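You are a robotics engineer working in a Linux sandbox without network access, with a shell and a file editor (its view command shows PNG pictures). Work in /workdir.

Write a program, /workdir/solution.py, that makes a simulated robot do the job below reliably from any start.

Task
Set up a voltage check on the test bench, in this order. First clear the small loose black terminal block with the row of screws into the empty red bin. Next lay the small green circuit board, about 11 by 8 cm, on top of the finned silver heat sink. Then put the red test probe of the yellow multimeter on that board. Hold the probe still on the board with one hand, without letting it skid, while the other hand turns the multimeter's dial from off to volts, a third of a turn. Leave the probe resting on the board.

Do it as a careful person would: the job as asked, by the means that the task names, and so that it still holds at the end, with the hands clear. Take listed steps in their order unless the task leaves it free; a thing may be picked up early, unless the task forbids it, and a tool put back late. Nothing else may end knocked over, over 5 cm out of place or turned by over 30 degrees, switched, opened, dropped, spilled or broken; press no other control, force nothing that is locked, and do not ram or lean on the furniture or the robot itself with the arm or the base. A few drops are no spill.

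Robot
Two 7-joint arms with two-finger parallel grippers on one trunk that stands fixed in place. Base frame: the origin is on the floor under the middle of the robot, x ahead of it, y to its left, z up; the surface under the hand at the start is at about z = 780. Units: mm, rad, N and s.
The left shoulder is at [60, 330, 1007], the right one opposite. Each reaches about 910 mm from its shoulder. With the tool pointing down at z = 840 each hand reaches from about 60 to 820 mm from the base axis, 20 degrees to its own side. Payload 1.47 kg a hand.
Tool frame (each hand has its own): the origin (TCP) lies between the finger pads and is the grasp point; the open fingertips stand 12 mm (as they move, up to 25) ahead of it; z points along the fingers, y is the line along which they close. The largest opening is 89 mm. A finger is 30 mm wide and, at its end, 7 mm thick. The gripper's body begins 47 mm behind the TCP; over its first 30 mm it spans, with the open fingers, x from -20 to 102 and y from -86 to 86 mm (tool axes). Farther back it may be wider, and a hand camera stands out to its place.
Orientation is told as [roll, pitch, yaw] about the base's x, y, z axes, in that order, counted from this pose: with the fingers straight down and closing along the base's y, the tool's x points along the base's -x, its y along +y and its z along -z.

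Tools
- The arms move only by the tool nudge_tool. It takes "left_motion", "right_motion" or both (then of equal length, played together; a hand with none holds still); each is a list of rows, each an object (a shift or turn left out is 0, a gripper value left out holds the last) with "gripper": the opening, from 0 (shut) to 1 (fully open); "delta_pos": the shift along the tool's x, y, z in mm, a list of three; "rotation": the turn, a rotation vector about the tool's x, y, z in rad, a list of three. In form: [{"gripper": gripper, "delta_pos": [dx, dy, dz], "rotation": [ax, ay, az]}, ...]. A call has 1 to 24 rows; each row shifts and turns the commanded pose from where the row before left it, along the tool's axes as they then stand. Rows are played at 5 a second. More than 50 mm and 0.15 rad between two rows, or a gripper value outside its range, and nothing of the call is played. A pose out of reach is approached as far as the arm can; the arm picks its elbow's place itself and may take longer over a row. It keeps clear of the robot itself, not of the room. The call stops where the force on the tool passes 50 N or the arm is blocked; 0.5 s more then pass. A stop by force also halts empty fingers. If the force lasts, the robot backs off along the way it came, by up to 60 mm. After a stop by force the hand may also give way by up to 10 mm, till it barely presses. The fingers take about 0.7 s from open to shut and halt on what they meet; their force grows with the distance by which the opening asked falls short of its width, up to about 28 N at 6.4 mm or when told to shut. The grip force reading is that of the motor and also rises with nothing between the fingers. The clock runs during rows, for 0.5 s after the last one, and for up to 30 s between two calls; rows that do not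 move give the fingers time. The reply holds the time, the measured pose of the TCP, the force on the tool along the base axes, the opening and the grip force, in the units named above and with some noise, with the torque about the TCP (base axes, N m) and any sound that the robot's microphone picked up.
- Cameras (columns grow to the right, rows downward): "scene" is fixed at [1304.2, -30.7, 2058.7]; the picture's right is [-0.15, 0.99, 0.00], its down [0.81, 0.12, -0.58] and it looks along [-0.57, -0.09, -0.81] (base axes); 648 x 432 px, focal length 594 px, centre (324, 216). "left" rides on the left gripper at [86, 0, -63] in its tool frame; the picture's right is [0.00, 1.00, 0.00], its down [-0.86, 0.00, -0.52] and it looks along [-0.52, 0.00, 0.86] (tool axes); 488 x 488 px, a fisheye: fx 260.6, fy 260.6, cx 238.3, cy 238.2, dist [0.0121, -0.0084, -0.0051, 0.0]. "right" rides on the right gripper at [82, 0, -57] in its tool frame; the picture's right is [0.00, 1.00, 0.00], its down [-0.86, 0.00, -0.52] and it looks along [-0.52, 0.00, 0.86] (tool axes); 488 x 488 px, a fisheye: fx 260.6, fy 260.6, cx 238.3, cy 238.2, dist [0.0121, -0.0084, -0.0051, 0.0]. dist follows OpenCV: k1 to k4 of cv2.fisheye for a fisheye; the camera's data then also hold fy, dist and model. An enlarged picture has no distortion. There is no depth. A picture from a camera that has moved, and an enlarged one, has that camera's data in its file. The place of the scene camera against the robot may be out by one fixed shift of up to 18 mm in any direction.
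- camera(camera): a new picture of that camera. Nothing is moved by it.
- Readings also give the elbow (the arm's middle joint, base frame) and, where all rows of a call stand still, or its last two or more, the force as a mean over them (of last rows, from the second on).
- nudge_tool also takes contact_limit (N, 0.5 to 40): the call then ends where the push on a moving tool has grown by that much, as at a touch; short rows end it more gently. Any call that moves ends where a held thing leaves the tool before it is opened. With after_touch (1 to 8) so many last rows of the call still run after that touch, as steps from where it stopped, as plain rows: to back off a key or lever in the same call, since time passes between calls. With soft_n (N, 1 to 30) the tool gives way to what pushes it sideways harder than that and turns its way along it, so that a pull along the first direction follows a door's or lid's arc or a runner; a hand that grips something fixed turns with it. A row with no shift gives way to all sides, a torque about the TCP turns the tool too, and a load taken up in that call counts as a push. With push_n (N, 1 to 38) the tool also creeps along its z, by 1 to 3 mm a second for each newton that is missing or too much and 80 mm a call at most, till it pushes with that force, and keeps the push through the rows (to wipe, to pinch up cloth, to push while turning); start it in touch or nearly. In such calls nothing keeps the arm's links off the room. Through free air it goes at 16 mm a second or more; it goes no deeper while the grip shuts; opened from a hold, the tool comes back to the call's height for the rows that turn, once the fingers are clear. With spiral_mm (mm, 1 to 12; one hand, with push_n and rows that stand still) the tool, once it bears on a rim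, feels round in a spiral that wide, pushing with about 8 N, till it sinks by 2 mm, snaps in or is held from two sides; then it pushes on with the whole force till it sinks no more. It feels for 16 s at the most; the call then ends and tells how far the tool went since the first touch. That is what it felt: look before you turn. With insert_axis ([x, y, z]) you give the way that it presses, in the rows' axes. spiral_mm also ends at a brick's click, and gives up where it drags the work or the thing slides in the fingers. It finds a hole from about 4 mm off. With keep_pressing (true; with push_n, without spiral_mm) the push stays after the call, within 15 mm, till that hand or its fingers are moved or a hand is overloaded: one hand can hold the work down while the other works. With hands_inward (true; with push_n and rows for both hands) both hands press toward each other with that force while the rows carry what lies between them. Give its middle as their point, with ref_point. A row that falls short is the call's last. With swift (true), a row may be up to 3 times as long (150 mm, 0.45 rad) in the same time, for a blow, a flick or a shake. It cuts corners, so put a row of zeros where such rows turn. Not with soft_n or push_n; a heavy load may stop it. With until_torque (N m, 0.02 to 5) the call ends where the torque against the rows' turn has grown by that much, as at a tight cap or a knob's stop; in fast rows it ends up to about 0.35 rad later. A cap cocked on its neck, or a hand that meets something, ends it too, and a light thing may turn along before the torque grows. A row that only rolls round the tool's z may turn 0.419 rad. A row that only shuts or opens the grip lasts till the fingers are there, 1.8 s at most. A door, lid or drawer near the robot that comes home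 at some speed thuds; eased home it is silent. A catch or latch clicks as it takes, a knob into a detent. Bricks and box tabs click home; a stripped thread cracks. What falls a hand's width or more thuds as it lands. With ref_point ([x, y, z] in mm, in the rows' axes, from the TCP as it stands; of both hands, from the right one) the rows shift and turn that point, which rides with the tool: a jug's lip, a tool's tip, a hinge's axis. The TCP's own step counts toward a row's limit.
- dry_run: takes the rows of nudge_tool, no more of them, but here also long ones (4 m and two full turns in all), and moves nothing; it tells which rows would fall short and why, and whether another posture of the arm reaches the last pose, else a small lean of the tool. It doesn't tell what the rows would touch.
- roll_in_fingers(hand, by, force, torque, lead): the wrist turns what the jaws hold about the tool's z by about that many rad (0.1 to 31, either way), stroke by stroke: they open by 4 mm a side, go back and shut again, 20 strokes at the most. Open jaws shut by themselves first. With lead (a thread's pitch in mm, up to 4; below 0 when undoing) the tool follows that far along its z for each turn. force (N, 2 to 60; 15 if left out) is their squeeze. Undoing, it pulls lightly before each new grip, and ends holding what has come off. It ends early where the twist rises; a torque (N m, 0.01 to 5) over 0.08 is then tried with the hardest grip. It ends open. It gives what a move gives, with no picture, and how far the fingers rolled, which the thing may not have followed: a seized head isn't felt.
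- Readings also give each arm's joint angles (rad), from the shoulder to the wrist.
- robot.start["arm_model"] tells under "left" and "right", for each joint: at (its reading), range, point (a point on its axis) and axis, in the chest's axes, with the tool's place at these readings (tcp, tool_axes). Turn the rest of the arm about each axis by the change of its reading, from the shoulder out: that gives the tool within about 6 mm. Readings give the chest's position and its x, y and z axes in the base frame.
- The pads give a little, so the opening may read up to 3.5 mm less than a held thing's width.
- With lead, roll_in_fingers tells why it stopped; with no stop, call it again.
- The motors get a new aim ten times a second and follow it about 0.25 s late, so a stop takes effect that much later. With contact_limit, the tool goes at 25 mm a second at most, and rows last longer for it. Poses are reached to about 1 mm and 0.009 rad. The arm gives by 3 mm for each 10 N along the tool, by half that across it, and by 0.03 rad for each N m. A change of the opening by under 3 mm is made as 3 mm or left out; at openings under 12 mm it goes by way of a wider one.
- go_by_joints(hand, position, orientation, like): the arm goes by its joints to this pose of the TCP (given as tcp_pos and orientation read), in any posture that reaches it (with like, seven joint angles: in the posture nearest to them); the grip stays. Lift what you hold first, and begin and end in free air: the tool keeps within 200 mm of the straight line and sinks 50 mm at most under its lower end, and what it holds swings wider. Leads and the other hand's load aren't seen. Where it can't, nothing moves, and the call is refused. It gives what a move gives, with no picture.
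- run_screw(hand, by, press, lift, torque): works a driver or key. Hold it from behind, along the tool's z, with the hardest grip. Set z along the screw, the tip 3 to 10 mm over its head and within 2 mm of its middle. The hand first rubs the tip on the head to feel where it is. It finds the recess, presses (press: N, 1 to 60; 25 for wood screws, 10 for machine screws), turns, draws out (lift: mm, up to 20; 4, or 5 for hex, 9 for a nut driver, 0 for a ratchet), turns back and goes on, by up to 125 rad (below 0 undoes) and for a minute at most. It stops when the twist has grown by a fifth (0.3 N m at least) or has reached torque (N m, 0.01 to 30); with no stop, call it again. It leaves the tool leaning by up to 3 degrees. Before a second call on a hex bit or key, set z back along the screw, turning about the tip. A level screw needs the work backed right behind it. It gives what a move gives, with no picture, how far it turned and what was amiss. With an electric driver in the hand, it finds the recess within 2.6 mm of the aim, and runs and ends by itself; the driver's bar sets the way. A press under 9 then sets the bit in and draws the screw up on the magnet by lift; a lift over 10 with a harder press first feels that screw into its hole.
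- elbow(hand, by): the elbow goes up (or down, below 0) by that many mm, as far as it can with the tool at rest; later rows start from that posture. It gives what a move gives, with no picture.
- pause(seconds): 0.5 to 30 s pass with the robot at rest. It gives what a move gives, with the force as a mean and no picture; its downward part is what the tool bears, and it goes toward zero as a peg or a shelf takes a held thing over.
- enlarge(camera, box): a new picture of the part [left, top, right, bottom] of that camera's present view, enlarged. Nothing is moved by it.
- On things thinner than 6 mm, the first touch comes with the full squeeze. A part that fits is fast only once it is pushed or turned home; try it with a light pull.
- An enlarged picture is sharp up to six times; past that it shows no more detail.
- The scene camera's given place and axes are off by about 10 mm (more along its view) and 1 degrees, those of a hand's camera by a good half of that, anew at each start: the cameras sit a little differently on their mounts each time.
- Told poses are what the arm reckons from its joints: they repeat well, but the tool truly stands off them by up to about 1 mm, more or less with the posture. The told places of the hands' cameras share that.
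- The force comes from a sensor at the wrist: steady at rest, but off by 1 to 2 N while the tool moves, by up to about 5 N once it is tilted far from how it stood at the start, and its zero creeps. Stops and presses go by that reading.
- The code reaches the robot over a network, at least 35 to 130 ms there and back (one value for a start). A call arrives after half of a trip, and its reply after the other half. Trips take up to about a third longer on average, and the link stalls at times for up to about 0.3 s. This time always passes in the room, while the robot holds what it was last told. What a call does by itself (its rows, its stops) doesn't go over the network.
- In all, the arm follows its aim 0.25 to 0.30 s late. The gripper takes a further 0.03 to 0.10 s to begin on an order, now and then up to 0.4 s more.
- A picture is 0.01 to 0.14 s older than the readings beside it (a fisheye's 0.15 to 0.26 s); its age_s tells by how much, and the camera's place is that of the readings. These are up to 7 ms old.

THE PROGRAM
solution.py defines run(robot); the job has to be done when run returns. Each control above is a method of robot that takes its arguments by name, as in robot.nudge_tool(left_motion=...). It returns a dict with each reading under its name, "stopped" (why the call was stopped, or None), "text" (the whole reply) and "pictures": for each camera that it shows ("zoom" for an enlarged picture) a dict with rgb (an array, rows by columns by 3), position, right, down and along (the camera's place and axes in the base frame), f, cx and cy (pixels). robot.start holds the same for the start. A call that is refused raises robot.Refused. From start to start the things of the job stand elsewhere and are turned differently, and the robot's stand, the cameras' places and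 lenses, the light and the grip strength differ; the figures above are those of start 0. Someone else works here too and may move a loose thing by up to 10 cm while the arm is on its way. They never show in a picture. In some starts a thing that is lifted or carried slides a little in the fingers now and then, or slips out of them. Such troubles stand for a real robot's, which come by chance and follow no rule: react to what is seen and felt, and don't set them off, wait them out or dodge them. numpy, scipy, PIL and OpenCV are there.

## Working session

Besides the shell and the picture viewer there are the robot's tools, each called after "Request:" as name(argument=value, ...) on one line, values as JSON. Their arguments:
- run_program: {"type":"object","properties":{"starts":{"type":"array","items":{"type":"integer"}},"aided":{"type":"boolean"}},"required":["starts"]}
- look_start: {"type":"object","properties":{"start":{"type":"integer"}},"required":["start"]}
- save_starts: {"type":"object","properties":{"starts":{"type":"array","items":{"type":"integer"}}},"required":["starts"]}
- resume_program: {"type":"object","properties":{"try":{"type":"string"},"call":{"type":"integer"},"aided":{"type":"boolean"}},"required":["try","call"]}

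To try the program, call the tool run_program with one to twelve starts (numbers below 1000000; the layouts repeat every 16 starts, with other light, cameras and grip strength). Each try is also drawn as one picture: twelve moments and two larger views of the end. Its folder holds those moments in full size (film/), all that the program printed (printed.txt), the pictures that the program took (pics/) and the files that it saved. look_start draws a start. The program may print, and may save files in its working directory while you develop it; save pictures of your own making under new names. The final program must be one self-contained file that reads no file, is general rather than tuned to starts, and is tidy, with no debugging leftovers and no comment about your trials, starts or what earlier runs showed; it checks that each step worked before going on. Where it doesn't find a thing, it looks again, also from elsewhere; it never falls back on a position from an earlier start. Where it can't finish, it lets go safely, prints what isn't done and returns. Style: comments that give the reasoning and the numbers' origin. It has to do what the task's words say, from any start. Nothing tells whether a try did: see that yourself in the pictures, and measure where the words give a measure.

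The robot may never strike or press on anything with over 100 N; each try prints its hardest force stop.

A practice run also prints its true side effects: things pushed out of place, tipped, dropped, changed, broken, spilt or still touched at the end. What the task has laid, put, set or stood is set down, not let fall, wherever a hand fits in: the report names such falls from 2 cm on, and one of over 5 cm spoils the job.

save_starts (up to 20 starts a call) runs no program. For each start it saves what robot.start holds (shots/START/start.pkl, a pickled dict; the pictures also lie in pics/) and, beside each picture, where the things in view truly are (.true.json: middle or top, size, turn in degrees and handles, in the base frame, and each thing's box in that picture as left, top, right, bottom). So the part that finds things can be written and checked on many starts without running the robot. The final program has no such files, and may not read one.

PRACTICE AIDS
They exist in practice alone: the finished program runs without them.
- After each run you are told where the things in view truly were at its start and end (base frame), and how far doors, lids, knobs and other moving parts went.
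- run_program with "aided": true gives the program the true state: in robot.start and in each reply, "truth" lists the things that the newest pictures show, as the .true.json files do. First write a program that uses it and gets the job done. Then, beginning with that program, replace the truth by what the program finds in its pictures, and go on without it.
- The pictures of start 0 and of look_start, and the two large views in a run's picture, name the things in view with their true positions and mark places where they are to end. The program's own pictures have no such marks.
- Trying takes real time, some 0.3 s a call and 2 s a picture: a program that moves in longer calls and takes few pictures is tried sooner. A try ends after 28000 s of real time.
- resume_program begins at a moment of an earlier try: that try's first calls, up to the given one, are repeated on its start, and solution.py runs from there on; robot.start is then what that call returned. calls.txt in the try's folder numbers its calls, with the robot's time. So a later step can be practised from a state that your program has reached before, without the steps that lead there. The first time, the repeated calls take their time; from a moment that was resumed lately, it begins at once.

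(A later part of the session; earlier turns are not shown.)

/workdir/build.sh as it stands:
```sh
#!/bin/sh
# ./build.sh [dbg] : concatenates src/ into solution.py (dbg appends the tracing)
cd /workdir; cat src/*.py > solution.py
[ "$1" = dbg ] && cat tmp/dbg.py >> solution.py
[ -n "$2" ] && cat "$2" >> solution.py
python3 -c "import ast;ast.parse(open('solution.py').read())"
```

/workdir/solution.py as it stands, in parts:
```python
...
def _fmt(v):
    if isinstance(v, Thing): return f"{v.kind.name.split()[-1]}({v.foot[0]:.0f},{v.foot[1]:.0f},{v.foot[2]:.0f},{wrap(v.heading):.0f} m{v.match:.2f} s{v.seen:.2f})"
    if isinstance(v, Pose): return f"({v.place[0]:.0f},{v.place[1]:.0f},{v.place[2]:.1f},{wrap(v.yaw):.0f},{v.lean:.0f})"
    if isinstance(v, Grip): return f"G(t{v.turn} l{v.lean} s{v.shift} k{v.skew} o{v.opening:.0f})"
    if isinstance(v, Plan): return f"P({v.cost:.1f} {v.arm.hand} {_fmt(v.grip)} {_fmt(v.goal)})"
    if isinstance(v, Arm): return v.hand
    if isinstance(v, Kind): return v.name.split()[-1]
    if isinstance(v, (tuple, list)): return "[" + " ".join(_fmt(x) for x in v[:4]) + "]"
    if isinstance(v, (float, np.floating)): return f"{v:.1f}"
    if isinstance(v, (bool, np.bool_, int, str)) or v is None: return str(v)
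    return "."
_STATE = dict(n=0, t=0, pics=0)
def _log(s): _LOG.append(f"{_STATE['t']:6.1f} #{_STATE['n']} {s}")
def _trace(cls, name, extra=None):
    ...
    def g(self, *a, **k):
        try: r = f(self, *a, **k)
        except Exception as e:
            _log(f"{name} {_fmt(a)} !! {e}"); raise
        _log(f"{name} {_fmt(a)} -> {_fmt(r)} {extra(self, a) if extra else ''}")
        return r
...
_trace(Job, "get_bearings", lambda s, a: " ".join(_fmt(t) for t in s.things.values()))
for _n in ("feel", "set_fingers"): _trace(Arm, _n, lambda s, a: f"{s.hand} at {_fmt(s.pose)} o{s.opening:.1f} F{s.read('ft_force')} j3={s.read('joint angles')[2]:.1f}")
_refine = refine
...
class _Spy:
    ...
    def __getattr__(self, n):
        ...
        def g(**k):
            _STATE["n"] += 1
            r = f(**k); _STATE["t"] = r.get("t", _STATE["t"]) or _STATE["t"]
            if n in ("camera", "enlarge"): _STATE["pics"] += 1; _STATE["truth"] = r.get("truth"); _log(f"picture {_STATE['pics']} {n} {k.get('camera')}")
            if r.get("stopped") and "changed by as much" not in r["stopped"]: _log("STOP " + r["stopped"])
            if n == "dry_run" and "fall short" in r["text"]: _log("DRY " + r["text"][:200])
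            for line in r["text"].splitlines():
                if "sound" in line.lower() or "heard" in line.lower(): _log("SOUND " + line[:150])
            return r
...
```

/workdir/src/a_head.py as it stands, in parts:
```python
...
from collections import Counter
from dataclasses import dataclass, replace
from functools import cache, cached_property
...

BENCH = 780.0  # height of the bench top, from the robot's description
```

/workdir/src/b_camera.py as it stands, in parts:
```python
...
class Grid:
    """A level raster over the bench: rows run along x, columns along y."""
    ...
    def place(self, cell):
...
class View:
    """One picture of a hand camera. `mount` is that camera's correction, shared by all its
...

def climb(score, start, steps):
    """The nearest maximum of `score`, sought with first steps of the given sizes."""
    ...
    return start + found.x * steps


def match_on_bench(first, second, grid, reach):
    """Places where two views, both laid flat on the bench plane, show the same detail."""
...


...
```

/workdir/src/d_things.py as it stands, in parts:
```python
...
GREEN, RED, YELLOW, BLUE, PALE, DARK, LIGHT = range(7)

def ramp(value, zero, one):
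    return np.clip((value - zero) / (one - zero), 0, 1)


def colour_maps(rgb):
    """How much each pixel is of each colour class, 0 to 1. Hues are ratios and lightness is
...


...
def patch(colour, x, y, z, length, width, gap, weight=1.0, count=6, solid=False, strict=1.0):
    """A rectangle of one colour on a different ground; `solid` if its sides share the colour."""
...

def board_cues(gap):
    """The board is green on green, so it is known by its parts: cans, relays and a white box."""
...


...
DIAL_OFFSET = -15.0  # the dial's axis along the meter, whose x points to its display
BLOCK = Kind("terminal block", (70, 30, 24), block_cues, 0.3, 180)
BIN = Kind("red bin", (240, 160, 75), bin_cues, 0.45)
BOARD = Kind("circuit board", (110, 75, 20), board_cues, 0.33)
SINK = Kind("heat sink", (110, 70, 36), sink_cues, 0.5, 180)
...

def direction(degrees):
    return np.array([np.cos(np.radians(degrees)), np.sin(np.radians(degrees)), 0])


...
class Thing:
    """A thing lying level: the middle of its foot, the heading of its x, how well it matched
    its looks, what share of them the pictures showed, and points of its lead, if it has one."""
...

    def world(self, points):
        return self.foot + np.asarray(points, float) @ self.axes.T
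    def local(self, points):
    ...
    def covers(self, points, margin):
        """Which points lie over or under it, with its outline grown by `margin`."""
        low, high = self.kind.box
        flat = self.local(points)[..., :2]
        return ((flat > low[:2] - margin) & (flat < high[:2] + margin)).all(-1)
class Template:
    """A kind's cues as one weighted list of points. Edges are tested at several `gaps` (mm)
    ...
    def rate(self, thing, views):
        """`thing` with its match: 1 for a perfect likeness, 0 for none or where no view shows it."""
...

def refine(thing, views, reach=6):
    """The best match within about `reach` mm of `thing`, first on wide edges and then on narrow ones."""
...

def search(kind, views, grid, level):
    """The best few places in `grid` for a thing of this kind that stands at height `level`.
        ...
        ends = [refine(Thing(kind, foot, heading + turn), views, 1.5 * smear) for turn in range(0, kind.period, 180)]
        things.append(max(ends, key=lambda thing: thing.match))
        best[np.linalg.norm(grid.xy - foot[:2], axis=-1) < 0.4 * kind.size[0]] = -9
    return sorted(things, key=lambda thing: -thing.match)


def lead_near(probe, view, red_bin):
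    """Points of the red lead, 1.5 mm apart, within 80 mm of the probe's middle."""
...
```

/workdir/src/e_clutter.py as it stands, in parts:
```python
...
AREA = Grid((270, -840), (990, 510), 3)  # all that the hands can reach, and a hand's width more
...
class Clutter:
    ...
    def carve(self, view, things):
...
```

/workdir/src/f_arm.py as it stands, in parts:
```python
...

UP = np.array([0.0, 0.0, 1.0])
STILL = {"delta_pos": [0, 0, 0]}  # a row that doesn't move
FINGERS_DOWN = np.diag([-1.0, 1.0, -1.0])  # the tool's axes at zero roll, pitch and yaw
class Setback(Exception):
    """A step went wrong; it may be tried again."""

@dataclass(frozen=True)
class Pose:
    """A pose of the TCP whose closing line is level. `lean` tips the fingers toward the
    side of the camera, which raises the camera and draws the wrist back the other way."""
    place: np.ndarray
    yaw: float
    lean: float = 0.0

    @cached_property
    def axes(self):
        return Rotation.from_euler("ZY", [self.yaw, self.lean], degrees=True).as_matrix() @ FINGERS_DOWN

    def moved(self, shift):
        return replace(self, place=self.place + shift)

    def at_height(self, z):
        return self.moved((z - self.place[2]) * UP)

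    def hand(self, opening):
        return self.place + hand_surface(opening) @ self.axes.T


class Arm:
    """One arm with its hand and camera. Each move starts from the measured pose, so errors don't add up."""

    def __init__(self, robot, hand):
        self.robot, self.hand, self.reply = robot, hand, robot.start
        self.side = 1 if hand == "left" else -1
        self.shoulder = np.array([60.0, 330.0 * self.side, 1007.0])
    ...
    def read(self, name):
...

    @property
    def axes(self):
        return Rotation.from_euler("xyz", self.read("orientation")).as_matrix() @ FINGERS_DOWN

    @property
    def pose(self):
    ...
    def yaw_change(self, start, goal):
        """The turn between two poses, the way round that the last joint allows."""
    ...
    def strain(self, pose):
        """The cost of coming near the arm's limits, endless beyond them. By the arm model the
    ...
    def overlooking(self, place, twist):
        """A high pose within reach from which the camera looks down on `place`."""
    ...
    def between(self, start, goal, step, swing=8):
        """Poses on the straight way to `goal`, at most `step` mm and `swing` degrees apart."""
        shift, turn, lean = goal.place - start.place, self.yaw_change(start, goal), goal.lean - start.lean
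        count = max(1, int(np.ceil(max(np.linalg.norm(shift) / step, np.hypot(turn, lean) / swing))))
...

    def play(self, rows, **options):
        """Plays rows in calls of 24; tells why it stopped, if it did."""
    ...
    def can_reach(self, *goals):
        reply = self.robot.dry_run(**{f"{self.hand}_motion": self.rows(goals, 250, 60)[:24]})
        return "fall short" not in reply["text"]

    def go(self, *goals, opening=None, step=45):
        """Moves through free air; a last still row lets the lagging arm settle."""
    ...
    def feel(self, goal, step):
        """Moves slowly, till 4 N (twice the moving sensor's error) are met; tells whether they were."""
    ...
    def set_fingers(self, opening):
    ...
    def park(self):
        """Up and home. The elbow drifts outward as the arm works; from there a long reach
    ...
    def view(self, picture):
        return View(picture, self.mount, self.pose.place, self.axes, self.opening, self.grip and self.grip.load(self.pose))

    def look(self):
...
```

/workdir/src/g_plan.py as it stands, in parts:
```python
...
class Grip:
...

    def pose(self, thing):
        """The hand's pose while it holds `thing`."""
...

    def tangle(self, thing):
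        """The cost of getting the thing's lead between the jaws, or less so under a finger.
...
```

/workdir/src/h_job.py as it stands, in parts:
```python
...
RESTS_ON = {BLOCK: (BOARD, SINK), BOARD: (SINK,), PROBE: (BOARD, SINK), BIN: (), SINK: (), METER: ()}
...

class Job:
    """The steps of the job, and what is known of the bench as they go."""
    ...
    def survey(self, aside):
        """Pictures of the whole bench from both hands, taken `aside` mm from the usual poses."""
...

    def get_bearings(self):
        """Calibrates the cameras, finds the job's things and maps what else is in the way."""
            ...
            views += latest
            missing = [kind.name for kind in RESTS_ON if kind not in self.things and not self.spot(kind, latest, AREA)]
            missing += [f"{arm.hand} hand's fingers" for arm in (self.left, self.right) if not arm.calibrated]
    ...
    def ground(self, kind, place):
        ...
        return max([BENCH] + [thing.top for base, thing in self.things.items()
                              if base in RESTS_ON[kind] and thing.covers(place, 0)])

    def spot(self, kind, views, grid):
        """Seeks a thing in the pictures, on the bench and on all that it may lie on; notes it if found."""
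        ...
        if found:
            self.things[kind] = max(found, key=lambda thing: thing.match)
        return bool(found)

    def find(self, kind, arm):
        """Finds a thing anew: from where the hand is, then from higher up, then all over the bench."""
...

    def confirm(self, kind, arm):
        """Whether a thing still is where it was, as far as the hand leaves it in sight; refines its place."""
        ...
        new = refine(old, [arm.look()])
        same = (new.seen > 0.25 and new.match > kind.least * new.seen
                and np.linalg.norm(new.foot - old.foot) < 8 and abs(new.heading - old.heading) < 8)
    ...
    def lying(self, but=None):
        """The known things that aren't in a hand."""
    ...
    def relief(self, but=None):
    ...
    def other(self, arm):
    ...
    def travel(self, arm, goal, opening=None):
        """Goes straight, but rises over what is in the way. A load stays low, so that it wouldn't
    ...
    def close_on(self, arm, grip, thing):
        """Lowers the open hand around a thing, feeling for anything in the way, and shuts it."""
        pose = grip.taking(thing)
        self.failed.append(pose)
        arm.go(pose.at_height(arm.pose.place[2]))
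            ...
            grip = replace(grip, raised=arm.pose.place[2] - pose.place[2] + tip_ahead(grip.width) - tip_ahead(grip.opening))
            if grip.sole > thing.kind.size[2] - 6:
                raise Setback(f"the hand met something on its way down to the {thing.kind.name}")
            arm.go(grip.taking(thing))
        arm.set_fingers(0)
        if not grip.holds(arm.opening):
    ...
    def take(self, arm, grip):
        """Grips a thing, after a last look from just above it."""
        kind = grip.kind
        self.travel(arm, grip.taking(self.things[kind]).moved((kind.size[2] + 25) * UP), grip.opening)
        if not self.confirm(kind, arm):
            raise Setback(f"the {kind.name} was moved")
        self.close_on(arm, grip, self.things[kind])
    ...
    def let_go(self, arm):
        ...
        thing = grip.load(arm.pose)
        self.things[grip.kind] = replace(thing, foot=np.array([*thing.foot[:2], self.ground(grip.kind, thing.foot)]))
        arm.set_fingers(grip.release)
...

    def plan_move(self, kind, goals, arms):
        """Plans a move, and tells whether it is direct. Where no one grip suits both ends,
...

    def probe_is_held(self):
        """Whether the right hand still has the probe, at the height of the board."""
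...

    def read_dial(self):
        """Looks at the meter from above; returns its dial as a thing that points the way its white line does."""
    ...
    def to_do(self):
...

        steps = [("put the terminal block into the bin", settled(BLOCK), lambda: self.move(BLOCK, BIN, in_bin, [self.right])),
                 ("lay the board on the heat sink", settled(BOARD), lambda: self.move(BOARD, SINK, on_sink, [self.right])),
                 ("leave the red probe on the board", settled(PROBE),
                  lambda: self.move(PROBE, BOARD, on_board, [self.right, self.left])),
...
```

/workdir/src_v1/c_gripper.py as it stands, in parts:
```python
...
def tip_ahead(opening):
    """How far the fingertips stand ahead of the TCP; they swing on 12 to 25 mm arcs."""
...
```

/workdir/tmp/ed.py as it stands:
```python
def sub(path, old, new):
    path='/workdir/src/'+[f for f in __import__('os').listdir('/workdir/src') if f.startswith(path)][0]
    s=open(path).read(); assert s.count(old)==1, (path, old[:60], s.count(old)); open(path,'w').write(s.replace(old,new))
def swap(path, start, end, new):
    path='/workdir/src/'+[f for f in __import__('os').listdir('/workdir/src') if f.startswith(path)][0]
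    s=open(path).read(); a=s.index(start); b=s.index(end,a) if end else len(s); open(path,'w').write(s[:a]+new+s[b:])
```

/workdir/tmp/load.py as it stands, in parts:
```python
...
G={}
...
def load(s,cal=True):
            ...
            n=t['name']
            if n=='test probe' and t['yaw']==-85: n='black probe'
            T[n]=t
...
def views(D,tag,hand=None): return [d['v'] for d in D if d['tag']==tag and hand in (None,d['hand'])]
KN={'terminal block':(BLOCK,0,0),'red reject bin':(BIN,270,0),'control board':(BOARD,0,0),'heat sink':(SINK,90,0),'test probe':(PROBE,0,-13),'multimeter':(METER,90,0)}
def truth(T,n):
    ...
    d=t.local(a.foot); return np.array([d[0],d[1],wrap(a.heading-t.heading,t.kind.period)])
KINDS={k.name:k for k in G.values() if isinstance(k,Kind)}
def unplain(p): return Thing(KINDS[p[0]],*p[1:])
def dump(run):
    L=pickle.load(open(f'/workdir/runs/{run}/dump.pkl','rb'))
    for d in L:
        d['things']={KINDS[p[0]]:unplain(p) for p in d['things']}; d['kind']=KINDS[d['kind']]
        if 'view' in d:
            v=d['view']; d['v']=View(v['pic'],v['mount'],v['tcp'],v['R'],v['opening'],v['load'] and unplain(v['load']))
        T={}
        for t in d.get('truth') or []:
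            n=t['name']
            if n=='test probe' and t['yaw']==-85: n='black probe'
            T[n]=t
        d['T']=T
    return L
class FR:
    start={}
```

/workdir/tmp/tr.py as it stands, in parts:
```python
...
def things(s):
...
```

View /workdir/tmp/m.png

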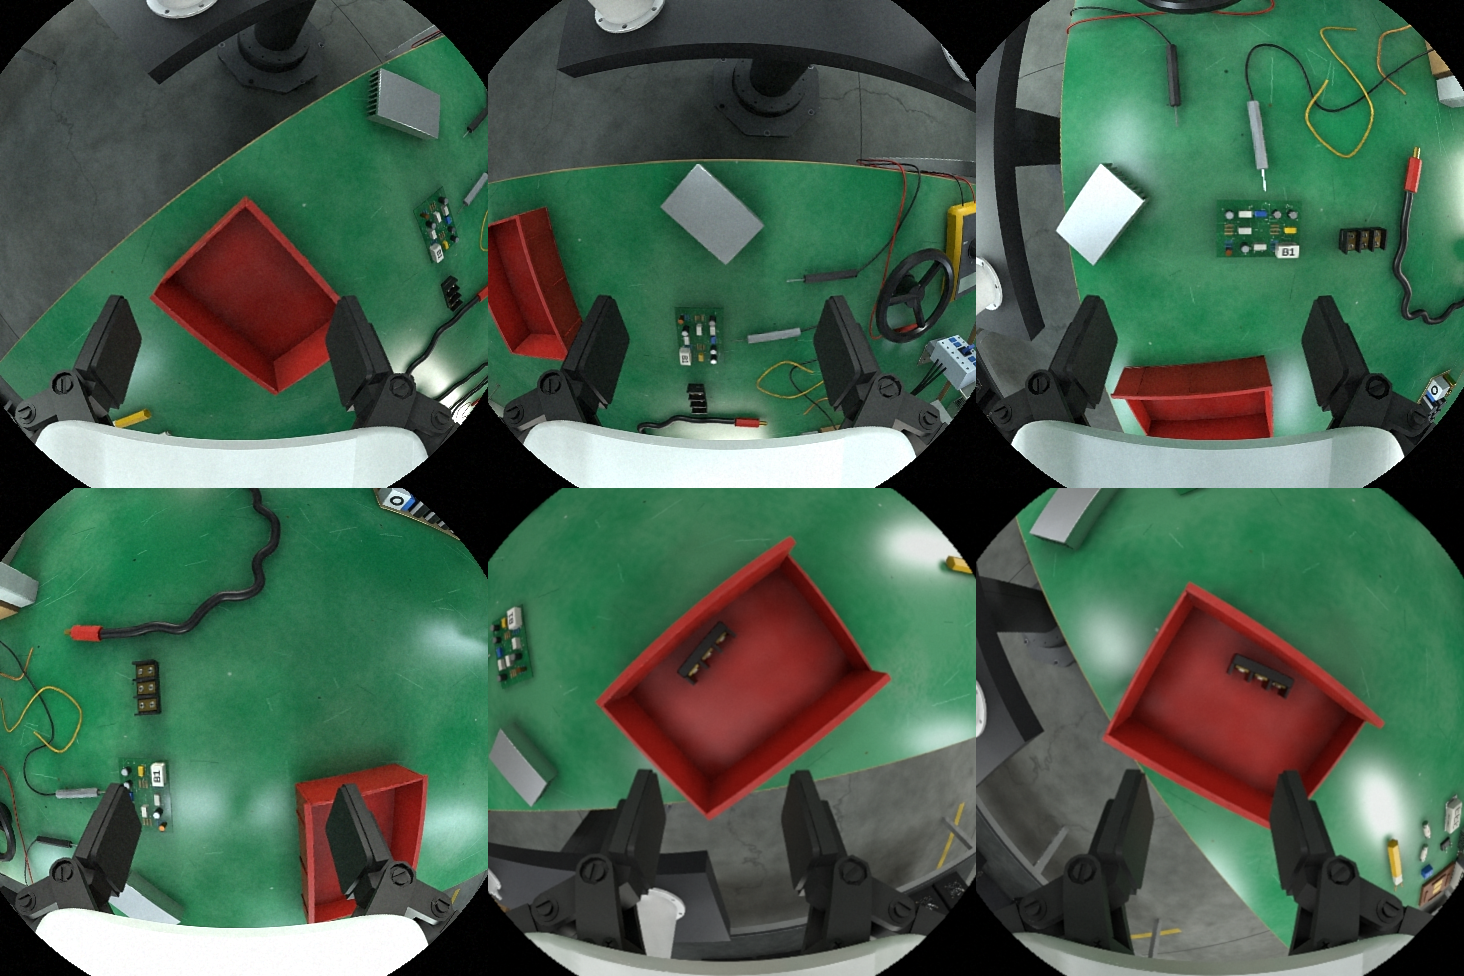

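```bash
cd /workdir && df -h . | tail -1 && rm -rf src_v2 && cp -r src src_v2 && cd tmp && cat > ed2.py <<'EOF'
from ed import *
sub('a', "from dataclasses import dataclass, replace", "from dataclasses import dataclass, field, replace")
sub('a', """BENCH = 780.0  # height of the bench top, from the robot's description
""", '''BENCH = 780.0  # height of the bench top, from the robot's description
UP = np.array([0.0, 0.0, 1.0])


def direction(degrees):
    return np.array([np.cos(np.radians(degrees)), np.sin(np.radians(degrees)), 0])


def wrap(degrees, period=360):
    return (degrees + period / 2) % period - period / 2


def rotation(yaw, pitch=0.0, roll=0.0):
    return Rotation.from_euler("ZYX", [yaw, pitch, roll], degrees=True).as_matrix()


def angles(axes):
    """Yaw, pitch and roll of a rotation matrix."""
    return np.degrees(np.arctan2([axes[1, 0], -axes[2, 0], axes[2, 1]], [axes[0, 0], np.hypot(*axes[2, 1:]), axes[2, 2]]))


def ramp(value, zero, one):
    return np.clip((value - zero) / (one - zero), 0, 1)


def climb(score, start, steps):
    """The nearest maximum of `score`, sought with first steps of the given sizes; a size of 0 keeps that value."""
    ways = np.diag(steps)[np.flatnonzero(steps)]
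    simplex = np.eye(len(ways) + 1, len(ways), -1)
    found = optimize.minimize(lambda u: -score(start + u @ ways), simplex[0], method="Nelder-Mead",
                              options=dict(initial_simplex=simplex, xatol=0.03, fatol=1e-4))
    return start + found.x @ ways
''')
swap('b', "def climb(", "def match_on_bench", "")
swap('d', "def ramp(", "def colour_maps", "")
swap('d', "def direction(", "@dataclass(frozen=True)\nclass Thing", "")
sub('f', "UP = np.array([0.0, 0.0, 1.0])\n", "")
sub('d', '''def board_cues(gap):''', '''def fallen_block_cues(gap):
    """On its side or its face, the block is just a black bar."""
    return [patch(DARK, 0, 0, 24, 68, 24, gap, solid=True, strict=1.5)]


def board_cues(gap):''')
swap('d', "@dataclass(frozen=True)\nclass Kind", "    @property\n    def box", '''@dataclass(frozen=True)
class Kind:
    """A kind of thing: its box, its looks, the least match that counts as found (about midway
    between true and false likenesses), and after how many degrees it looks the same.
    Seen with other looks, it is still the same kind."""
    name: str
    size: tuple
    cues: object = field(default=None, compare=False)
    least: float = field(default=0.0, compare=False)
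    period: int = 360
    nose: float = 0.0  # what sticks out beyond the box, along its x
    tips: tuple = (0, 0)  # whether the hand has to follow its pitch, and its roll, when it leans

''')
swap('d', "BLOCK = Kind(", "@dataclass(frozen=True)\nclass Thing", '''BLOCK = Kind("terminal block", (70, 27, 24), block_cues, 0.3, 180)  # 30 wide, or 24 on its side
FALLEN_BLOCK = replace(BLOCK, cues=fallen_block_cues, least=0.4)
BIN = Kind("red bin", (240, 160, 75), bin_cues, 0.45)
BOARD = Kind("circuit board", (110, 75, 20), board_cues, 0.33, tips=(1, 1))
SINK = Kind("heat sink", (110, 70, 36), sink_cues, 0.5, 180)
PROBE = Kind("red probe", (86, 13.5, 13.5), probe_cues, 0.4, nose=27, tips=(1, 0))
METER = Kind("multimeter", (180, 94, 42), meter_cues, 0.35)


''')
swap('d', '    """A thing lying level', "    def world(", '''    """A thing as it lies: the middle of its foot, the heading of its x, its tilt, how well it matched
    its looks, what share of them the pictures showed, and points of its lead, if it has one."""
    kind: Kind
    foot: np.ndarray
    heading: float
    pitch: float = 0.0
    roll: float = 0.0
    match: float = 0.0
    seen: float = 0.0
    lead: np.ndarray = None

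    @cached_property
    def axes(self):
        return rotation(self.heading, self.pitch, self.roll)

    @property
    def top(self):
        return self.foot[2] + np.max(self.kind.box * self.axes[2], 0).sum()

    def laid(self, level):
        """The same thing lying level at that height."""
        return replace(self, foot=np.array([*self.foot[:2], level]), pitch=0.0, roll=0.0)

''')
sub('d', "flat = self.local(points)[..., :2]", "flat = ((points - self.foot) @ rotation(self.heading))[..., :2]")
swap('d', "def refine(", "def search(", '''def refine(thing, views, reach=6, fallen=False):
    """The best match within about `reach` mm of `thing`, first on wide edges and then on narrow ones.
    Height and tilt are fitted only for a `fallen` thing; that takes views from several sides."""
    def posed(guess):
        return Thing(thing.kind, guess[:3], *guess[3:], lead=thing.lead)

    guess = np.array([*thing.foot, thing.heading, thing.pitch, thing.roll])
    turn = 120 / thing.kind.size[0]  # degrees that move its ends by 1 mm
    steps = np.array([1, 1, fallen, turn, *np.multiply(thing.kind.tips, 2 * turn * fallen)])
    for widest in (reach, 3):
        template = Template(thing.kind, np.linspace(0.2, 1, 4) * widest)
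        guess = climb(lambda g: template.rate(posed(g), views).match, guess, steps * widest / 2)
    return Template(thing.kind, [3]).rate(posed(guess), views)


def best_first(things):
    return sorted(things, key=lambda thing: -thing.match)


''')
sub('d', """        things.append(max(ends, key=lambda thing: thing.match))
""", """        things.append(best_first(ends)[0])
""")
sub('d', """    return sorted(things, key=lambda thing: -thing.match)


def lead_near""", '''    return best_first(things)


def search_fallen(kind, views, grid):
    """The best match for a thing that may lie on others or lean against them. Its middle can
    be as high as the board on the sink (56 mm), and it leans by up to some 35 degrees."""
    rough = best_first(thing for rise in range(0, 57, 14) for thing in search(kind, views, grid, BENCH + rise))[:5]
    tilts = {tuple(np.multiply(kind.tips, tilt)) for tilt in product((-20, 0, 20), repeat=2)}
    template = Template(kind, [3, 6])
    guesses = [template.rate(replace(thing, pitch=pitch, roll=roll), views) for thing in rough for pitch, roll in tilts]
    return best_first(refine(guess, views, 8, fallen=True) for guess in best_first(guesses)[:6])[0]


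def lead_near''')
# ---- arm
swap('f', '    """A pose of the TCP whose', "    def moved(", '''    """A pose of the TCP. `lean` tips the fingers toward the side of the camera, which raises
    the camera and draws the wrist back the other way; `roll` tips the closing line."""
    place: np.ndarray
    yaw: float
    lean: float = 0.0
    roll: float = 0.0

    @cached_property
    def axes(self):
        return rotation(self.yaw, self.lean, self.roll) @ FINGERS_DOWN

''')
swap('f', "    @property\n    def axes(self):\n        return Rotation.from_euler(\"xyz\"", "    @property\n    def opening", '''    @property
    def pose(self):
        return Pose(self.read("tcp_pos"), *np.degrees(self.read("orientation"))[::-1])

''')
swap('f', "        shift, turn, lean = goal.place", "    def play(", '''        shift = goal.place - start.place
        turn = np.array([self.yaw_change(start, goal), goal.lean - start.lean, goal.roll - start.roll])
        count = max(1, int(np.ceil(max(np.linalg.norm(shift) / step, np.linalg.norm(turn) / swing))))
        return [Pose(start.place + t * shift, *(t * turn + (start.yaw, start.lean, start.roll)))
                for t in np.arange(1, count + 1) / count]

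    def rows(self, goals, step, swing=8):
        rows, last = [], self.pose
        for goal in goals:
            for pose in self.between(last, goal, step, swing):
                rows.append({"delta_pos": ((pose.place - last.place) @ last.axes).tolist(),
                             "rotation": Rotation.from_matrix(last.axes.T @ pose.axes).as_rotvec().tolist()})
                last = pose
        return rows

''')
sub('f', "return View(picture, self.mount, self.pose.place, self.axes, self.opening, self.grip and self.grip.load(self.pose))",
 "pose = self.pose\n        return View(picture, self.mount, pose.place, pose.axes, self.opening, self.grip and self.grip.load(pose))")
# ---- grips
swap('g', "    def pose(self, thing):", "    def tangle(", '''    @cached_property
    def axes(self):
        """The hand's turn against the thing."""
        return rotation(self.turn, self.lean)

    def pose(self, thing):
        """The hand's pose while it holds `thing`."""
        return Pose(thing.world(self.offset), *angles(thing.axes @ self.axes))

    def load(self, pose):
        """Where the thing is while the hand holds it at `pose`."""
        axes = pose.axes @ FINGERS_DOWN @ self.axes.T
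        return Thing(self.kind, pose.place - axes @ self.offset, *angles(axes))

    def taking(self, thing):
        """The hand's pose to take `thing`, which will swing about the pads by the skew."""
        pads, axes = self.shift * direction(self.turn), thing.axes @ rotation(self.skew)
        return self.pose(Thing(self.kind, thing.world(pads) - axes @ pads, *angles(axes)))

''')
# ---- job
swap('h', "    def find(self", "    def confirm(", '''    def spot_fallen(self, kind, views, grid):
        """The same for a thing that may have tumbled or lean against another."""
        for looks in (BLOCK, FALLEN_BLOCK) if kind is BLOCK else (kind,):
            thing = search_fallen(looks, views, grid)
            if thing.match > looks.least:
                ground = self.ground(kind, thing.foot)
                level = np.hypot(thing.pitch, thing.roll) < 6 and thing.foot[2] < ground + 8  # within the fit's error
                self.things[kind] = thing.laid(ground) if level else thing
                return True
        return False

    def discover(self, kind, views):
        """Seeks a thing all over the bench. Where no likeness is good enough from afar,
        a hand looks straight down on the best ones."""
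        if self.spot(kind, views, AREA):
            return True
        for guess in search(kind, views, AREA, BENCH):
            arm = self.left if guess.foot[1] > 0 else self.right
            self.other(arm).park()
            arm.go(arm.overlooking(guess.foot, 180))
            if self.spot(kind, [arm.look()], around(guess.foot)):
                return True
        return False

    def find(self, kind, arm):
        """Finds a thing anew: from where the hand is, then from higher up and from several sides,
        then all over the bench. One picture doesn't tell how a fallen thing lies."""
        last, views = self.things[kind].foot, []
        for twist in (None, arm.twist(arm.pose), 180, 90, 270):
            if twist is not None:
                self.travel(arm, arm.overlooking(last, twist))
            views.append(arm.look())
            if kind not in self.dropped and self.spot(kind, views[-1:], around(last)):
                break
        else:
            if not self.spot_fallen(kind, views, around(last)):
                if arm.grip or self.other(arm).grip or not self.discover(kind, self.survey(25)):
                    raise Setback(f"can't find the {kind.name}")
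                return self.things[kind]
        self.clutter.carve(views[-1], self.lying())
        if kind is PROBE:
            self.things[kind] = replace(self.things[kind], lead=lead_near(self.things[kind], views[-1], self.things[BIN]))
        return self.things[kind]

''')
sub('h', "new.match > kind.least * new.seen", "new.match > old.kind.least * new.seen")
sub('h', "not self.spot(kind, latest, AREA)]", "not self.discover(kind, latest)]")
sub('h', "self.things[kind] = max(found, key=lambda thing: thing.match)", "self.things[kind] = best_first(found)[0]")
sub('h', "class Job:", '''def around(place):
    """Where to seek a thing that was at this place: someone may have moved it by 100 mm."""
    return Grid(place[:2] - 140, place[:2] + 140, 2.5)


class Job:''')
swap('h', "        pose = grip.taking(thing)\n        self.failed.append(pose)", "            if grip.sole >", '''        pose, normal = grip.taking(thing), thing.axes[:, 2]
        self.failed.append(pose)
        arm.go(pose.moved((arm.pose.place[2] - pose.place[2]) / normal[2] * normal))
        if arm.feel(pose, 4):
            # The tips sink as they shut. They may shut above what they met, if 6 mm of them stay on the thing.
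            grip = replace(grip, raised=(arm.pose.place - pose.place) @ normal + tip_ahead(grip.width) - tip_ahead(grip.opening))
''')
sub('h', """        kind = grip.kind
        self.travel(arm, grip.taking(self.things[kind]).moved((kind.size[2] + 25) * UP), grip.opening)
""", """        kind = grip.kind
        thing = self.things[kind]
        self.travel(arm, grip.taking(thing).moved((kind.size[2] + 25) * thing.axes[:, 2]), grip.opening)
""")
sub('h', "replace(thing, foot=np.array([*thing.foot[:2], self.ground(grip.kind, thing.foot)]))", "thing.laid(self.ground(grip.kind, thing.foot))")
sub('h', "if base in RESTS_ON[kind] and thing.covers(place, 0)])", "if base in RESTS_ON[kind] and thing.covers(place, 0)])")
EOF
python3 ed2.py && grep -n "arm.axes\|self.axes" ../src/f_arm.py ../src/h_job.py; cat > dbg.py <<'EOF'


# ---- development only
import time as _time, json as _json, traceback as _tb, pickle as _pk
_run = run
_LOG = []
def _fmt(v):
    if isinstance(v, Thing):
        tilt = f" p{v.pitch:.0f} r{v.roll:.0f}" if v.pitch or v.roll else ""
        return f"{v.kind.name.split()[-1]}{'*' if v.kind is FALLEN_BLOCK else ''}({v.foot[0]:.0f},{v.foot[1]:.0f},{v.foot[2]:.0f},{wrap(v.heading):.0f}{tilt} m{v.match:.2f} s{v.seen:.2f})"
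    if isinstance(v, Pose): return f"({v.place[0]:.0f},{v.place[1]:.0f},{v.place[2]:.1f},{wrap(v.yaw):.0f},{v.lean:.0f}" + (f",{v.roll:.0f})" if abs(v.roll) > 1.5 else ")")
    if isinstance(v, Grip): return f"G(t{v.turn} l{v.lean} s{v.shift} k{v.skew} o{v.opening:.0f})"
    if isinstance(v, Plan): return f"P({v.cost:.1f} {v.arm.hand} {_fmt(v.grip)} {_fmt(v.goal)})"
    if isinstance(v, Arm): return v.hand
    if isinstance(v, Kind): return v.name.split()[-1]
    if isinstance(v, (tuple, list)): return "[" + " ".join(_fmt(x) for x in v[:4]) + "]"
    if isinstance(v, (float, np.floating)): return f"{v:.1f}"
    if isinstance(v, (bool, np.bool_, int, str)) or v is None: return str(v)
    return "."
_STATE = dict(n=0, t=0, pics=0, truth={})
_TN = {"terminal block": "terminal block", "circuit board": "control board", "red probe": "test probe", "heat sink": "heat sink", "multimeter": "multimeter", "red bin": "red reject bin"}
def _true(kind):
    t = _STATE["truth"].get(_TN[kind.name])
    return f"TRUE {t.get('centre', t.get('top'))} {t['yaw']}".replace(".0", "") if t else ""
def _log(s): _LOG.append(f"{_STATE['t']:6.1f} #{_STATE['n']} {s}")
def _trace(cls, name, extra=None):
    f = getattr(cls, name, None)
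    if f is None: return
    def g(self, *a, **k):
        try: r = f(self, *a, **k)
        except Exception as e:
            _log(f"{name} {_fmt(a)} !! {e}"); raise
        _log(f"{name} {_fmt(a)} -> {_fmt(r)} {extra(self, a) if extra else ''}")
        return r
    setattr(cls, name, g)
for _n in ("plan_move", "aim", "lift", "read_dial", "probe_is_held"): _trace(Job, _n)
_trace(Job, "find", lambda s, a: _true(a[0]))
_trace(Arm, "unfold", lambda s, a: s.hand)
_trace(Job, "confirm", lambda s, a: _fmt(_STATE.get("refined")))
_trace(Job, "get_bearings", lambda s, a: " ".join(_fmt(t) for t in s.things.values()))
for _n in ("feel", "set_fingers"): _trace(Arm, _n, lambda s, a: f"{s.hand} at {_fmt(s.pose)} o{s.opening:.1f} F{s.read('ft_force')} j3={s.read('joint angles')[2]:.1f}")
_refine = refine
def refine(*a, **k):
    _STATE["refined"] = r = _refine(*a, **k); return r
_search_fallen = search_fallen
def search_fallen(kind, views, grid):
    t0 = _time.process_time(); r = _search_fallen(kind, views, grid)
    _log(f"fallen {_fmt(r)} {_true(kind)} cpu {_time.process_time() - t0:.0f}")
    _DUMP.append(dict(call="fallen", kind=kind.name, views=[v.index for v in views], grid=grid.low, found=_plain(r), truth=dict(_STATE["truth"])))
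    return r
class _Spy:
    def __init__(self, robot): self._r = robot
    def __getattr__(self, n):
        f = getattr(self._r, n)
        if n in ("start", "Refused"): return f
        def g(**k):
            _STATE["n"] += 1
            r = f(**k); _STATE["t"] = r.get("t", _STATE["t"]) or _STATE["t"]
            if n in ("camera", "enlarge"):
                _STATE["pics"] += 1; _log(f"picture {_STATE['pics']} {n} {k.get('camera')}")
                for t in r.get("truth") or []:
                    if not (t["name"] == "test probe" and t.get("yaw") == -85): _STATE["truth"][t["name"]] = t
            if r.get("stopped") and "changed by as much" not in r["stopped"]: _log("STOP " + r["stopped"])
            if n == "dry_run" and "fall short" in r["text"]: _log("DRY " + r["text"][:200])
            for line in r["text"].splitlines():
                if "sound" in line.lower() or "heard" in line.lower(): _log("SOUND " + line[:150])
            return r
        return g
_DUMP, _VIEWS = [], []
def _plain(t): return (t.kind.name, t.foot, t.heading, t.pitch, t.roll, t.match, t.seen, t.lead)
_view = Arm.view
def _keep_view(self, picture):
    v = _view(self, picture); v.index = len(_VIEWS)
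    _VIEWS.append(dict(n=_STATE["n"], hand=self.hand, pic={k: x for k, x in picture.items() if k != "rgb"}, png=cv2.imencode(".png", v.rgb)[1], mount=v.mount, tcp=v.tcp, R=v.tool_axes, opening=v.opening, load=v.load and _plain(v.load), truth=dict(_STATE["truth"])))
    return v
Arm.view = _keep_view
def _dumping(name):
    f = getattr(Job, name)
    def g(self, kind, *a, **k):
        try: return f(self, kind, *a, **k)
        finally:
            d = dict(call=name, n=_STATE["n"], kind=kind.name, things=[_plain(t) for t in self.things.values()], truth=dict(_STATE["truth"]))
            if name == "plan_move":
                d["heights"] = (self.relief(but=kind).grown[..., 0] - BENCH).astype(np.uint8); d["edge"] = self.clutter.front_edge
            else: d["views"] = [a[0].last_view.index]
            _DUMP.append(d)
    setattr(Job, name, g)
for _n in ("plan_move", "find", "confirm"): _dumping(_n)
def run(robot):
    try: _run(_Spy(robot))
    except Exception: print(_tb.format_exc()[-900:])
    finally:
        open("log.txt", "w").write("\n".join(_LOG) + "\n"); print(f"t={_STATE['t']:.0f} calls={_STATE['n']} pics={_STATE['pics']} cpu={_time.process_time():.0f}")
        _pk.dump((_DUMP, _VIEWS), open("dump.pkl", "wb"))
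EOF
cat > x_drop.py <<'EOF'


# ---- practice harness: lets go of things at awkward places, to try the recovery
ATTEMPTS = 20
_DROPS = {"terminal block": 2, "circuit board": 3, "red probe": 2}
_aim = Job.aim
def _dropping_aim(self, arm, base, goals, goal):
    kind = arm.grip.kind
    if _DROPS[kind.name] > 0:
        _DROPS[kind.name] -= 1
        rng = np.random.default_rng(int(abs(self.robot.start["right_tcp_pos"][0] * 10 + self.left.mount[0] * 1e4)) + _STATE["n"])
        b = self.things[base]
        for _ in range(500):
            way = rng.uniform(0, 360)
            half = np.array(b.kind.size[:2]) / 2
            edge = min(half / np.maximum(np.abs(direction(way)[:2]), 1e-6))
            out = {"terminal block": (-2, 14), "circuit board": (3, 28), "red probe": (2, 30)}[kind.name]
            foot = b.world((edge + rng.uniform(*out)) * direction(way)); foot[2] = b.top + 20
            pose = arm.grip.pose(Thing(kind, foot, goal.heading + rng.uniform(-50, 50)))
            if foot[0] > self.clutter.front_edge + 95 and arm.strain(pose) < 1: break
        self.travel(arm, pose)
        _log(f"DROP at {_fmt(arm.grip.load(arm.pose))}")
        arm.set_fingers(arm.grip.release)
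        raise Setback(f"dropped the {kind.name} on purpose")
    return _aim(self, arm, base, goals, goal)
Job.aim = _dropping_aim
EOF
python3 - <<'EOF'
s=open('load.py').read()
a=s.index("def dump(run):"); b=s.index("class FR:")
s=s[:a]+'''def dump(run):
    L,V=pickle.load(open(f'/workdir/runs/{run}/dump.pkl','rb'))
    W=[View(dict(v['pic'],rgb=cv2.imdecode(v['png'],1)),v['mount'],v['tcp'],v['R'],v['opening'],v['load'] and unplain(v['load'])) for v in V]
    for w,v in zip(W,V): w.T=v['truth']; w.n=v['n']; w.hand=v['hand']
    for d in L:
        d['things']={KINDS[p[0]]:unplain(p) for p in d.get('things',[])}; d['kind']=KINDS[d['kind']]
        if 'views' in d: d['vs']=[W[i] for i in d['views']]; d['v']=d['vs'][-1]
        d['T']=d['truth']
    dump.views=W
    return L
'''+s[b:]
s=s.replace("if isinstance(k,Kind)}","if isinstance(k,Kind) and k is not FALLEN_BLOCK}")
open('load.py','w').write(s)
EOF
cd ..; ./build.sh dbg tmp/x_drop.py; cd tmp; python3 -c "
from load import *
D,M,T=load(16); vs=views(D,'survey'); t0=time.time()
for k in (BLOCK,BOARD,PROBE): print(search(k,vs,AREA,BENCH)[0], time.time()-t0)
t=search_fallen(BOARD,vs[4:],around(truth(T,'control board').foot)); print(t,t.top,time.time()-t0)
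"
```

```text
/dev/vda        252G  3.0G   79G   4% /
../src/f_arm.py:33:        return self.place + hand_surface(opening) @ self.axes.T
Thing(kind=Kind(name='terminal block', size=(70, 27, 24), cues=<function block_cues at 0x7fb5a82eeca0>, least=0.3, period=180, nose=0.0, tips=(0, 0)), foot=array([ 777.99752605, -228.45043526,  780.        ]), heading=np.float64(147.69741035698763), pitch=np.float64(0.0), roll=np.float64(0.0), match=0.34667121503706694, seen=1.0, lead=None) 1.2044126987457275
Thing(kind=Kind(name='circuit board', size=(110, 75, 20), cues=<function board_cues at 0x7fb5a82eede0>, least=0.33, period=360, nose=0.0, tips=(1, 1)), foot=array([ 618.59970217, -258.12828883,  780.        ]), heading=np.float64(0.16842550652306007), pitch=np.float64(0.0), roll=np.float64(0.0), match=0.6245172885204997, seen=0.9999999999999998, lead=None) 3.126513719558716
Thing(kind=Kind(name='red probe', size=(86, 13.5, 13.5), cues=<function probe_cues at 0x7fb5a82eefc0>, least=0.4, period=360, nose=27, tips=(1, 0)), foot=array([ 411.12067593, -197.52835699,  780.        ]), heading=np.float64(102.89334598784514), pitch=np.float64(0.0), roll=np.float64(0.0), match=0.6570836535752888, seen=1.0000000000000002, lead=None) 4.578454256057739
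Thing(kind=Kind(name='circuit board', size=(110, 75, 20), cues=<function board_cues at 0x7fb5a82eede0>, least=0.33, period=360, nose=0.0, tips=(1, 1)), foot=array([ 619.01514288, -261.72425083,  776.82233169]), heading=np.float64(-0.7820494874627344), pitch=np.float64(1.8014904100866471), roll=np.float64(-5.37751652370542), match=0.6376337704767999, seen=0.9999999999999998, lead=None) 801.9661624906435 8.541735172271729
```

```bash
cd /workdir/tmp && python3 -c "
from ed import *
sub('d','return self.foot[2] + np.max(self.kind.box * self.axes[2], 0).sum()','return round(self.foot[2] + np.max(self.kind.box * self.axes[2], 0).sum(), 2)')
" && cd .. && ./build.sh dbg tmp/x_drop.py
```

```text
(no output)
```

Request:
run_program(starts=[114,116,125], aided=true)

```text
start 114: the program ran to its end; ended at 424 s after 223 calls; force stops 0; side effects: none; picture: runs/017_start114/film.png
truly, at the start (base frame, mm): terminal block middle [782.0, -147.0, 792.0], turned 170.0 degrees; red reject bin top [529.0, -381.0, 784.0], turned 90.0 degrees; control board middle [670.0, -160.0, 790.0], turned 0.0 degrees; heat sink middle [550.0, -97.0, 798.0], turned 0.0 degrees; test probe middle [451.0, -150.0, 787.0], turned -123.0 degrees; multimeter dial middle [513.0, 321.0, 833.0], turned to 0.0 degrees (shut 0.0, open 240.0); load bank handwheel middle [590.0, 183.0, 828.0], turned to 0.0 degrees (shut 0.0, open 180.0); test probe middle [564.0, 24.0, 787.0], turned -85.0 degrees
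truly, at the end (base frame, mm): terminal block middle [533.0, -384.0, 799.0], turned 120.0 degrees; red reject bin top [529.0, -381.0, 784.0], turned 90.0 degrees; control board middle [616.0, -24.0, 807.0], turned -75.0 degrees; heat sink middle [550.0, -97.0, 798.0], turned 0.0 degrees; test probe middle [451.0, -150.0, 787.0], turned -123.0 degrees; multimeter dial middle [513.0, 321.0, 833.0], turned to 0.0 degrees (shut 0.0, open 240.0); multimeter middle [528.0, 324.0, 800.0], turned -78.0 degrees; parts bin middle [529.0, -381.0, 817.0], turned 90.0 degrees; bench breaker lever middle [700.0, 346.0, 877.0], turned to 60.0 degrees (shut 0.0, open 60.0); load bank handwheel middle [590.0, 183.0, 828.0], turned to 0.0 degrees (shut 0.0, open 180.0); probe lead middle [417.0, 219.0, 693.0]; test probe middle [564.0, 24.0, 787.0], turned -85.0 degrees
truly, parts that move: multimeter dial turns from 0 (shut) to 240 (open) degrees: 0 at the start, 0 to 0 on the way, 0 at the end; load bank handwheel turns from 0 (shut) to 180 (open) degrees: 0 at the start, 0 to 0 on the way, 0 at the end; bench breaker lever turns from 0 (shut) to 60 (open) degrees: 60 at the start, 60 to 60 on the way, 60 at the end; meter box power switch turns from 0 (shut) to 60 (open) degrees: 60 at the start, 60 to 60 on the way, 60 at the end; meter box range dial turns from 0 (shut) to 240 (open) degrees: 0 at the start, 0 to 0 on the way, 0 at the end
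Setback: dropped the terminal block on purpose
Setback: dropped the terminal block on purpose
Setback: the terminal block was moved
Setback: dropped the circuit board on purpose
Setback: dropped the circuit board on purpose
Setback: no hand reaches the circuit board
Setback: no hand reaches the circuit board
Setback: no hand reaches the circuit board
Setback: no hand reaches the circuit board
Setback: no hand reaches the circuit board
Setback: no hand reaches the circuit board
Setback: no hand reaches the circuit board
Setback: no hand reaches the circuit board
Setback: no hand reaches the circuit board
Setback: no hand reaches the circuit board
Setback: no hand reaches the circuit board
Setback: no hand reaches the circuit board
Setback: no hand reaches the circuit board
Setback: no hand reaches the circuit board
Setback: no hand reaches the circuit board
Setback: no hand reaches the circuit board
Setback: no hand reaches the circuit board
Setback: no hand reaches the circuit board
Stopped: 20 tries didn't lay the board on the heat sink
Not done: lay the board on the heat sink; leave the red probe on the board; turn the dial to volts while the probe is held
t=424 calls=223 pics=68 cpu=76

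start 116: the program ran to its end; ended at 712 s after 367 calls; force stops 0; side effects: none; picture: runs/017_start116/film.png
truly, at the start (base frame, mm): terminal block middle [782.0, -315.0, 792.0], turned -104.0 degrees; red reject bin top [538.0, -530.0, 784.0], turned 86.0 degrees; control board middle [620.0, -260.0, 790.0], turned 0.0 degrees; heat sink middle [440.0, -221.0, 798.0], turned 42.0 degrees; test probe middle [425.0, -81.0, 787.0], turned -76.0 degrees; multimeter dial middle [463.0, 220.0, 833.0], turned to 0.0 degrees (shut 0.0, open 240.0); load bank handwheel middle [540.0, 83.0, 828.0], turned to 0.0 degrees (shut 0.0, open 180.0); test probe middle [514.0, -76.0, 787.0], turned -85.0 degrees; multimeter middle [478.0, 224.0, 800.0], turned -78.0 degrees; probe lead middle [367.0, 119.0, 693.0]; bench breaker lever middle [650.0, 246.0, 877.0], turned to 60.0 degrees (shut 0.0, open 60.0); scope probe middle [618.0, -156.0, 787.0], turned -82.0 degrees; scope lead middle [803.0, -12.0, 919.0]
truly, at the end (base frame, mm): terminal block middle [539.0, -530.0, 796.0], turned 25.0 degrees; red reject bin top [538.0, -530.0, 784.0], turned 86.0 degrees; control board middle [442.0, -220.0, 826.0], turned -47.0 degrees; heat sink middle [440.0, -221.0, 798.0], turned 42.0 degrees; test probe middle [444.0, -224.0, 843.0], turned -66.0 degrees; multimeter dial middle [464.0, 220.0, 833.0], turned to 120.0 degrees (shut 0.0, open 240.0); parts bin middle [538.0, -530.0, 817.0], turned 86.0 degrees; multimeter middle [479.0, 223.0, 800.0], turned -79.0 degrees; load bank handwheel middle [540.0, 83.0, 828.0], turned to 0.0 degrees (shut 0.0, open 180.0); bit case middle [680.0, 505.0, 794.0], turned -85.0 degrees; probe lead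 middle [367.0, 118.0, 693.0]
truly, parts that move: multimeter dial turns from 0 (shut) to 240 (open) degrees: 0 at the start, 0 to 120.1 on the way, 120 at the end; load bank handwheel turns from 0 (shut) to 180 (open) degrees: 0 at the start, 0 to 0 on the way, 0 at the end; bench breaker lever turns from 0 (shut) to 60 (open) degrees: 60 at the start, 60 to 60 on the way, 60 at the end; meter box power switch turns from 0 (shut) to 60 (open) degrees: 60 at the start, 60 to 60 on the way, 60 at the end; circuit breaker lever turns from 0 (shut) to 50 (open) degrees: -0 at the start, -0 to -0 on the way, -0 at the end
Setback: dropped the terminal block on purpose
Setback: dropped the terminal block on purpose
Setback: dropped the circuit board on purpose
Setback: dropped the circuit board on purpose
Setback: dropped the circuit board on purpose
Setback: dropped the red probe on purpose
Setback: dropped the red probe on purpose
Done.
t=712 calls=367 pics=105 cpu=103

start 125: the program ran to its end; ended at 651 s after 359 calls; force stops 0; side effects: none; picture: runs/017_start125/film.png
truly, at the start (base frame, mm): terminal block middle [788.0, -346.0, 792.0], turned -81.0 degrees; red reject bin top [480.0, -482.0, 784.0], turned 139.0 degrees; control board middle [637.0, -252.0, 790.0], turned -160.0 degrees; heat sink middle [426.0, -169.0, 798.0], turned 158.0 degrees; test probe middle [436.0, -35.0, 787.0], turned 91.0 degrees; multimeter dial middle [463.0, 270.0, 833.0], turned to 0.0 degrees (shut 0.0, open 240.0); load bank handwheel middle [540.0, 133.0, 828.0], turned to 0.0 degrees (shut 0.0, open 180.0); parts bin middle [480.0, -482.0, 817.0], turned 139.0 degrees; test probe middle [514.0, -26.0, 787.0], turned -85.0 degrees
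truly, at the end (base frame, mm): terminal block middle [484.0, -483.0, 796.0], turned -131.0 degrees; red reject bin top [479.0, -481.0, 784.0], turned 139.0 degrees; control board middle [427.0, -170.0, 826.0], turned -112.0 degrees; heat sink middle [426.0, -169.0, 798.0], turned 158.0 degrees; test probe middle [427.0, -172.0, 842.0], turned -62.0 degrees; multimeter dial middle [465.0, 272.0, 833.0], turned to 118.8 degrees (shut 0.0, open 240.0); parts bin middle [479.0, -481.0, 817.0], turned 139.0 degrees; bench breaker lever middle [650.0, 296.0, 877.0], turned to 60.0 degrees (shut 0.0, open 60.0); multimeter middle [480.0, 275.0, 800.0], turned -79.0 degrees; load bank handwheel middle [540.0, 133.0, 828.0], turned to 0.0 degrees (shut 0.0, open 180.0); bit case middle [680.0, 555.0, 794.0], turned -85.0 degrees; probe lead middle [363.0, 172.0, 690.0]; test probe middle [523.0, -13.0, 787.0], turned -71.0 degrees
truly, parts that move: multimeter dial turns from 0 (shut) to 240 (open) degrees: 0 at the start, 0 to 118.9 on the way, 118.8 at the end; load bank handwheel turns from 0 (shut) to 180 (open) degrees: 0 at the start, 0 to 0 on the way, 0 at the end; bench breaker lever turns from 0 (shut) to 60 (open) degrees: 60 at the start, 60 to 60 on the way, 60 at the end; meter box power switch turns from 0 (shut) to 60 (open) degrees: 60 at the start, 60 to 60 on the way, 60 at the end; meter box range dial turns from 0 (shut) to 240 (open) degrees: 0 at the start, 0 to 0 on the way, 0 at the end
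Setback: dropped the terminal block on purpose
Setback: dropped the terminal block on purpose
Setback: dropped the circuit board on purpose
Setback: dropped the circuit board on purpose
Setback: dropped the circuit board on purpose
Setback: dropped the red probe on purpose
Setback: dropped the red probe on purpose
Done.
t=651 calls=359 pics=105 cpu=101
```

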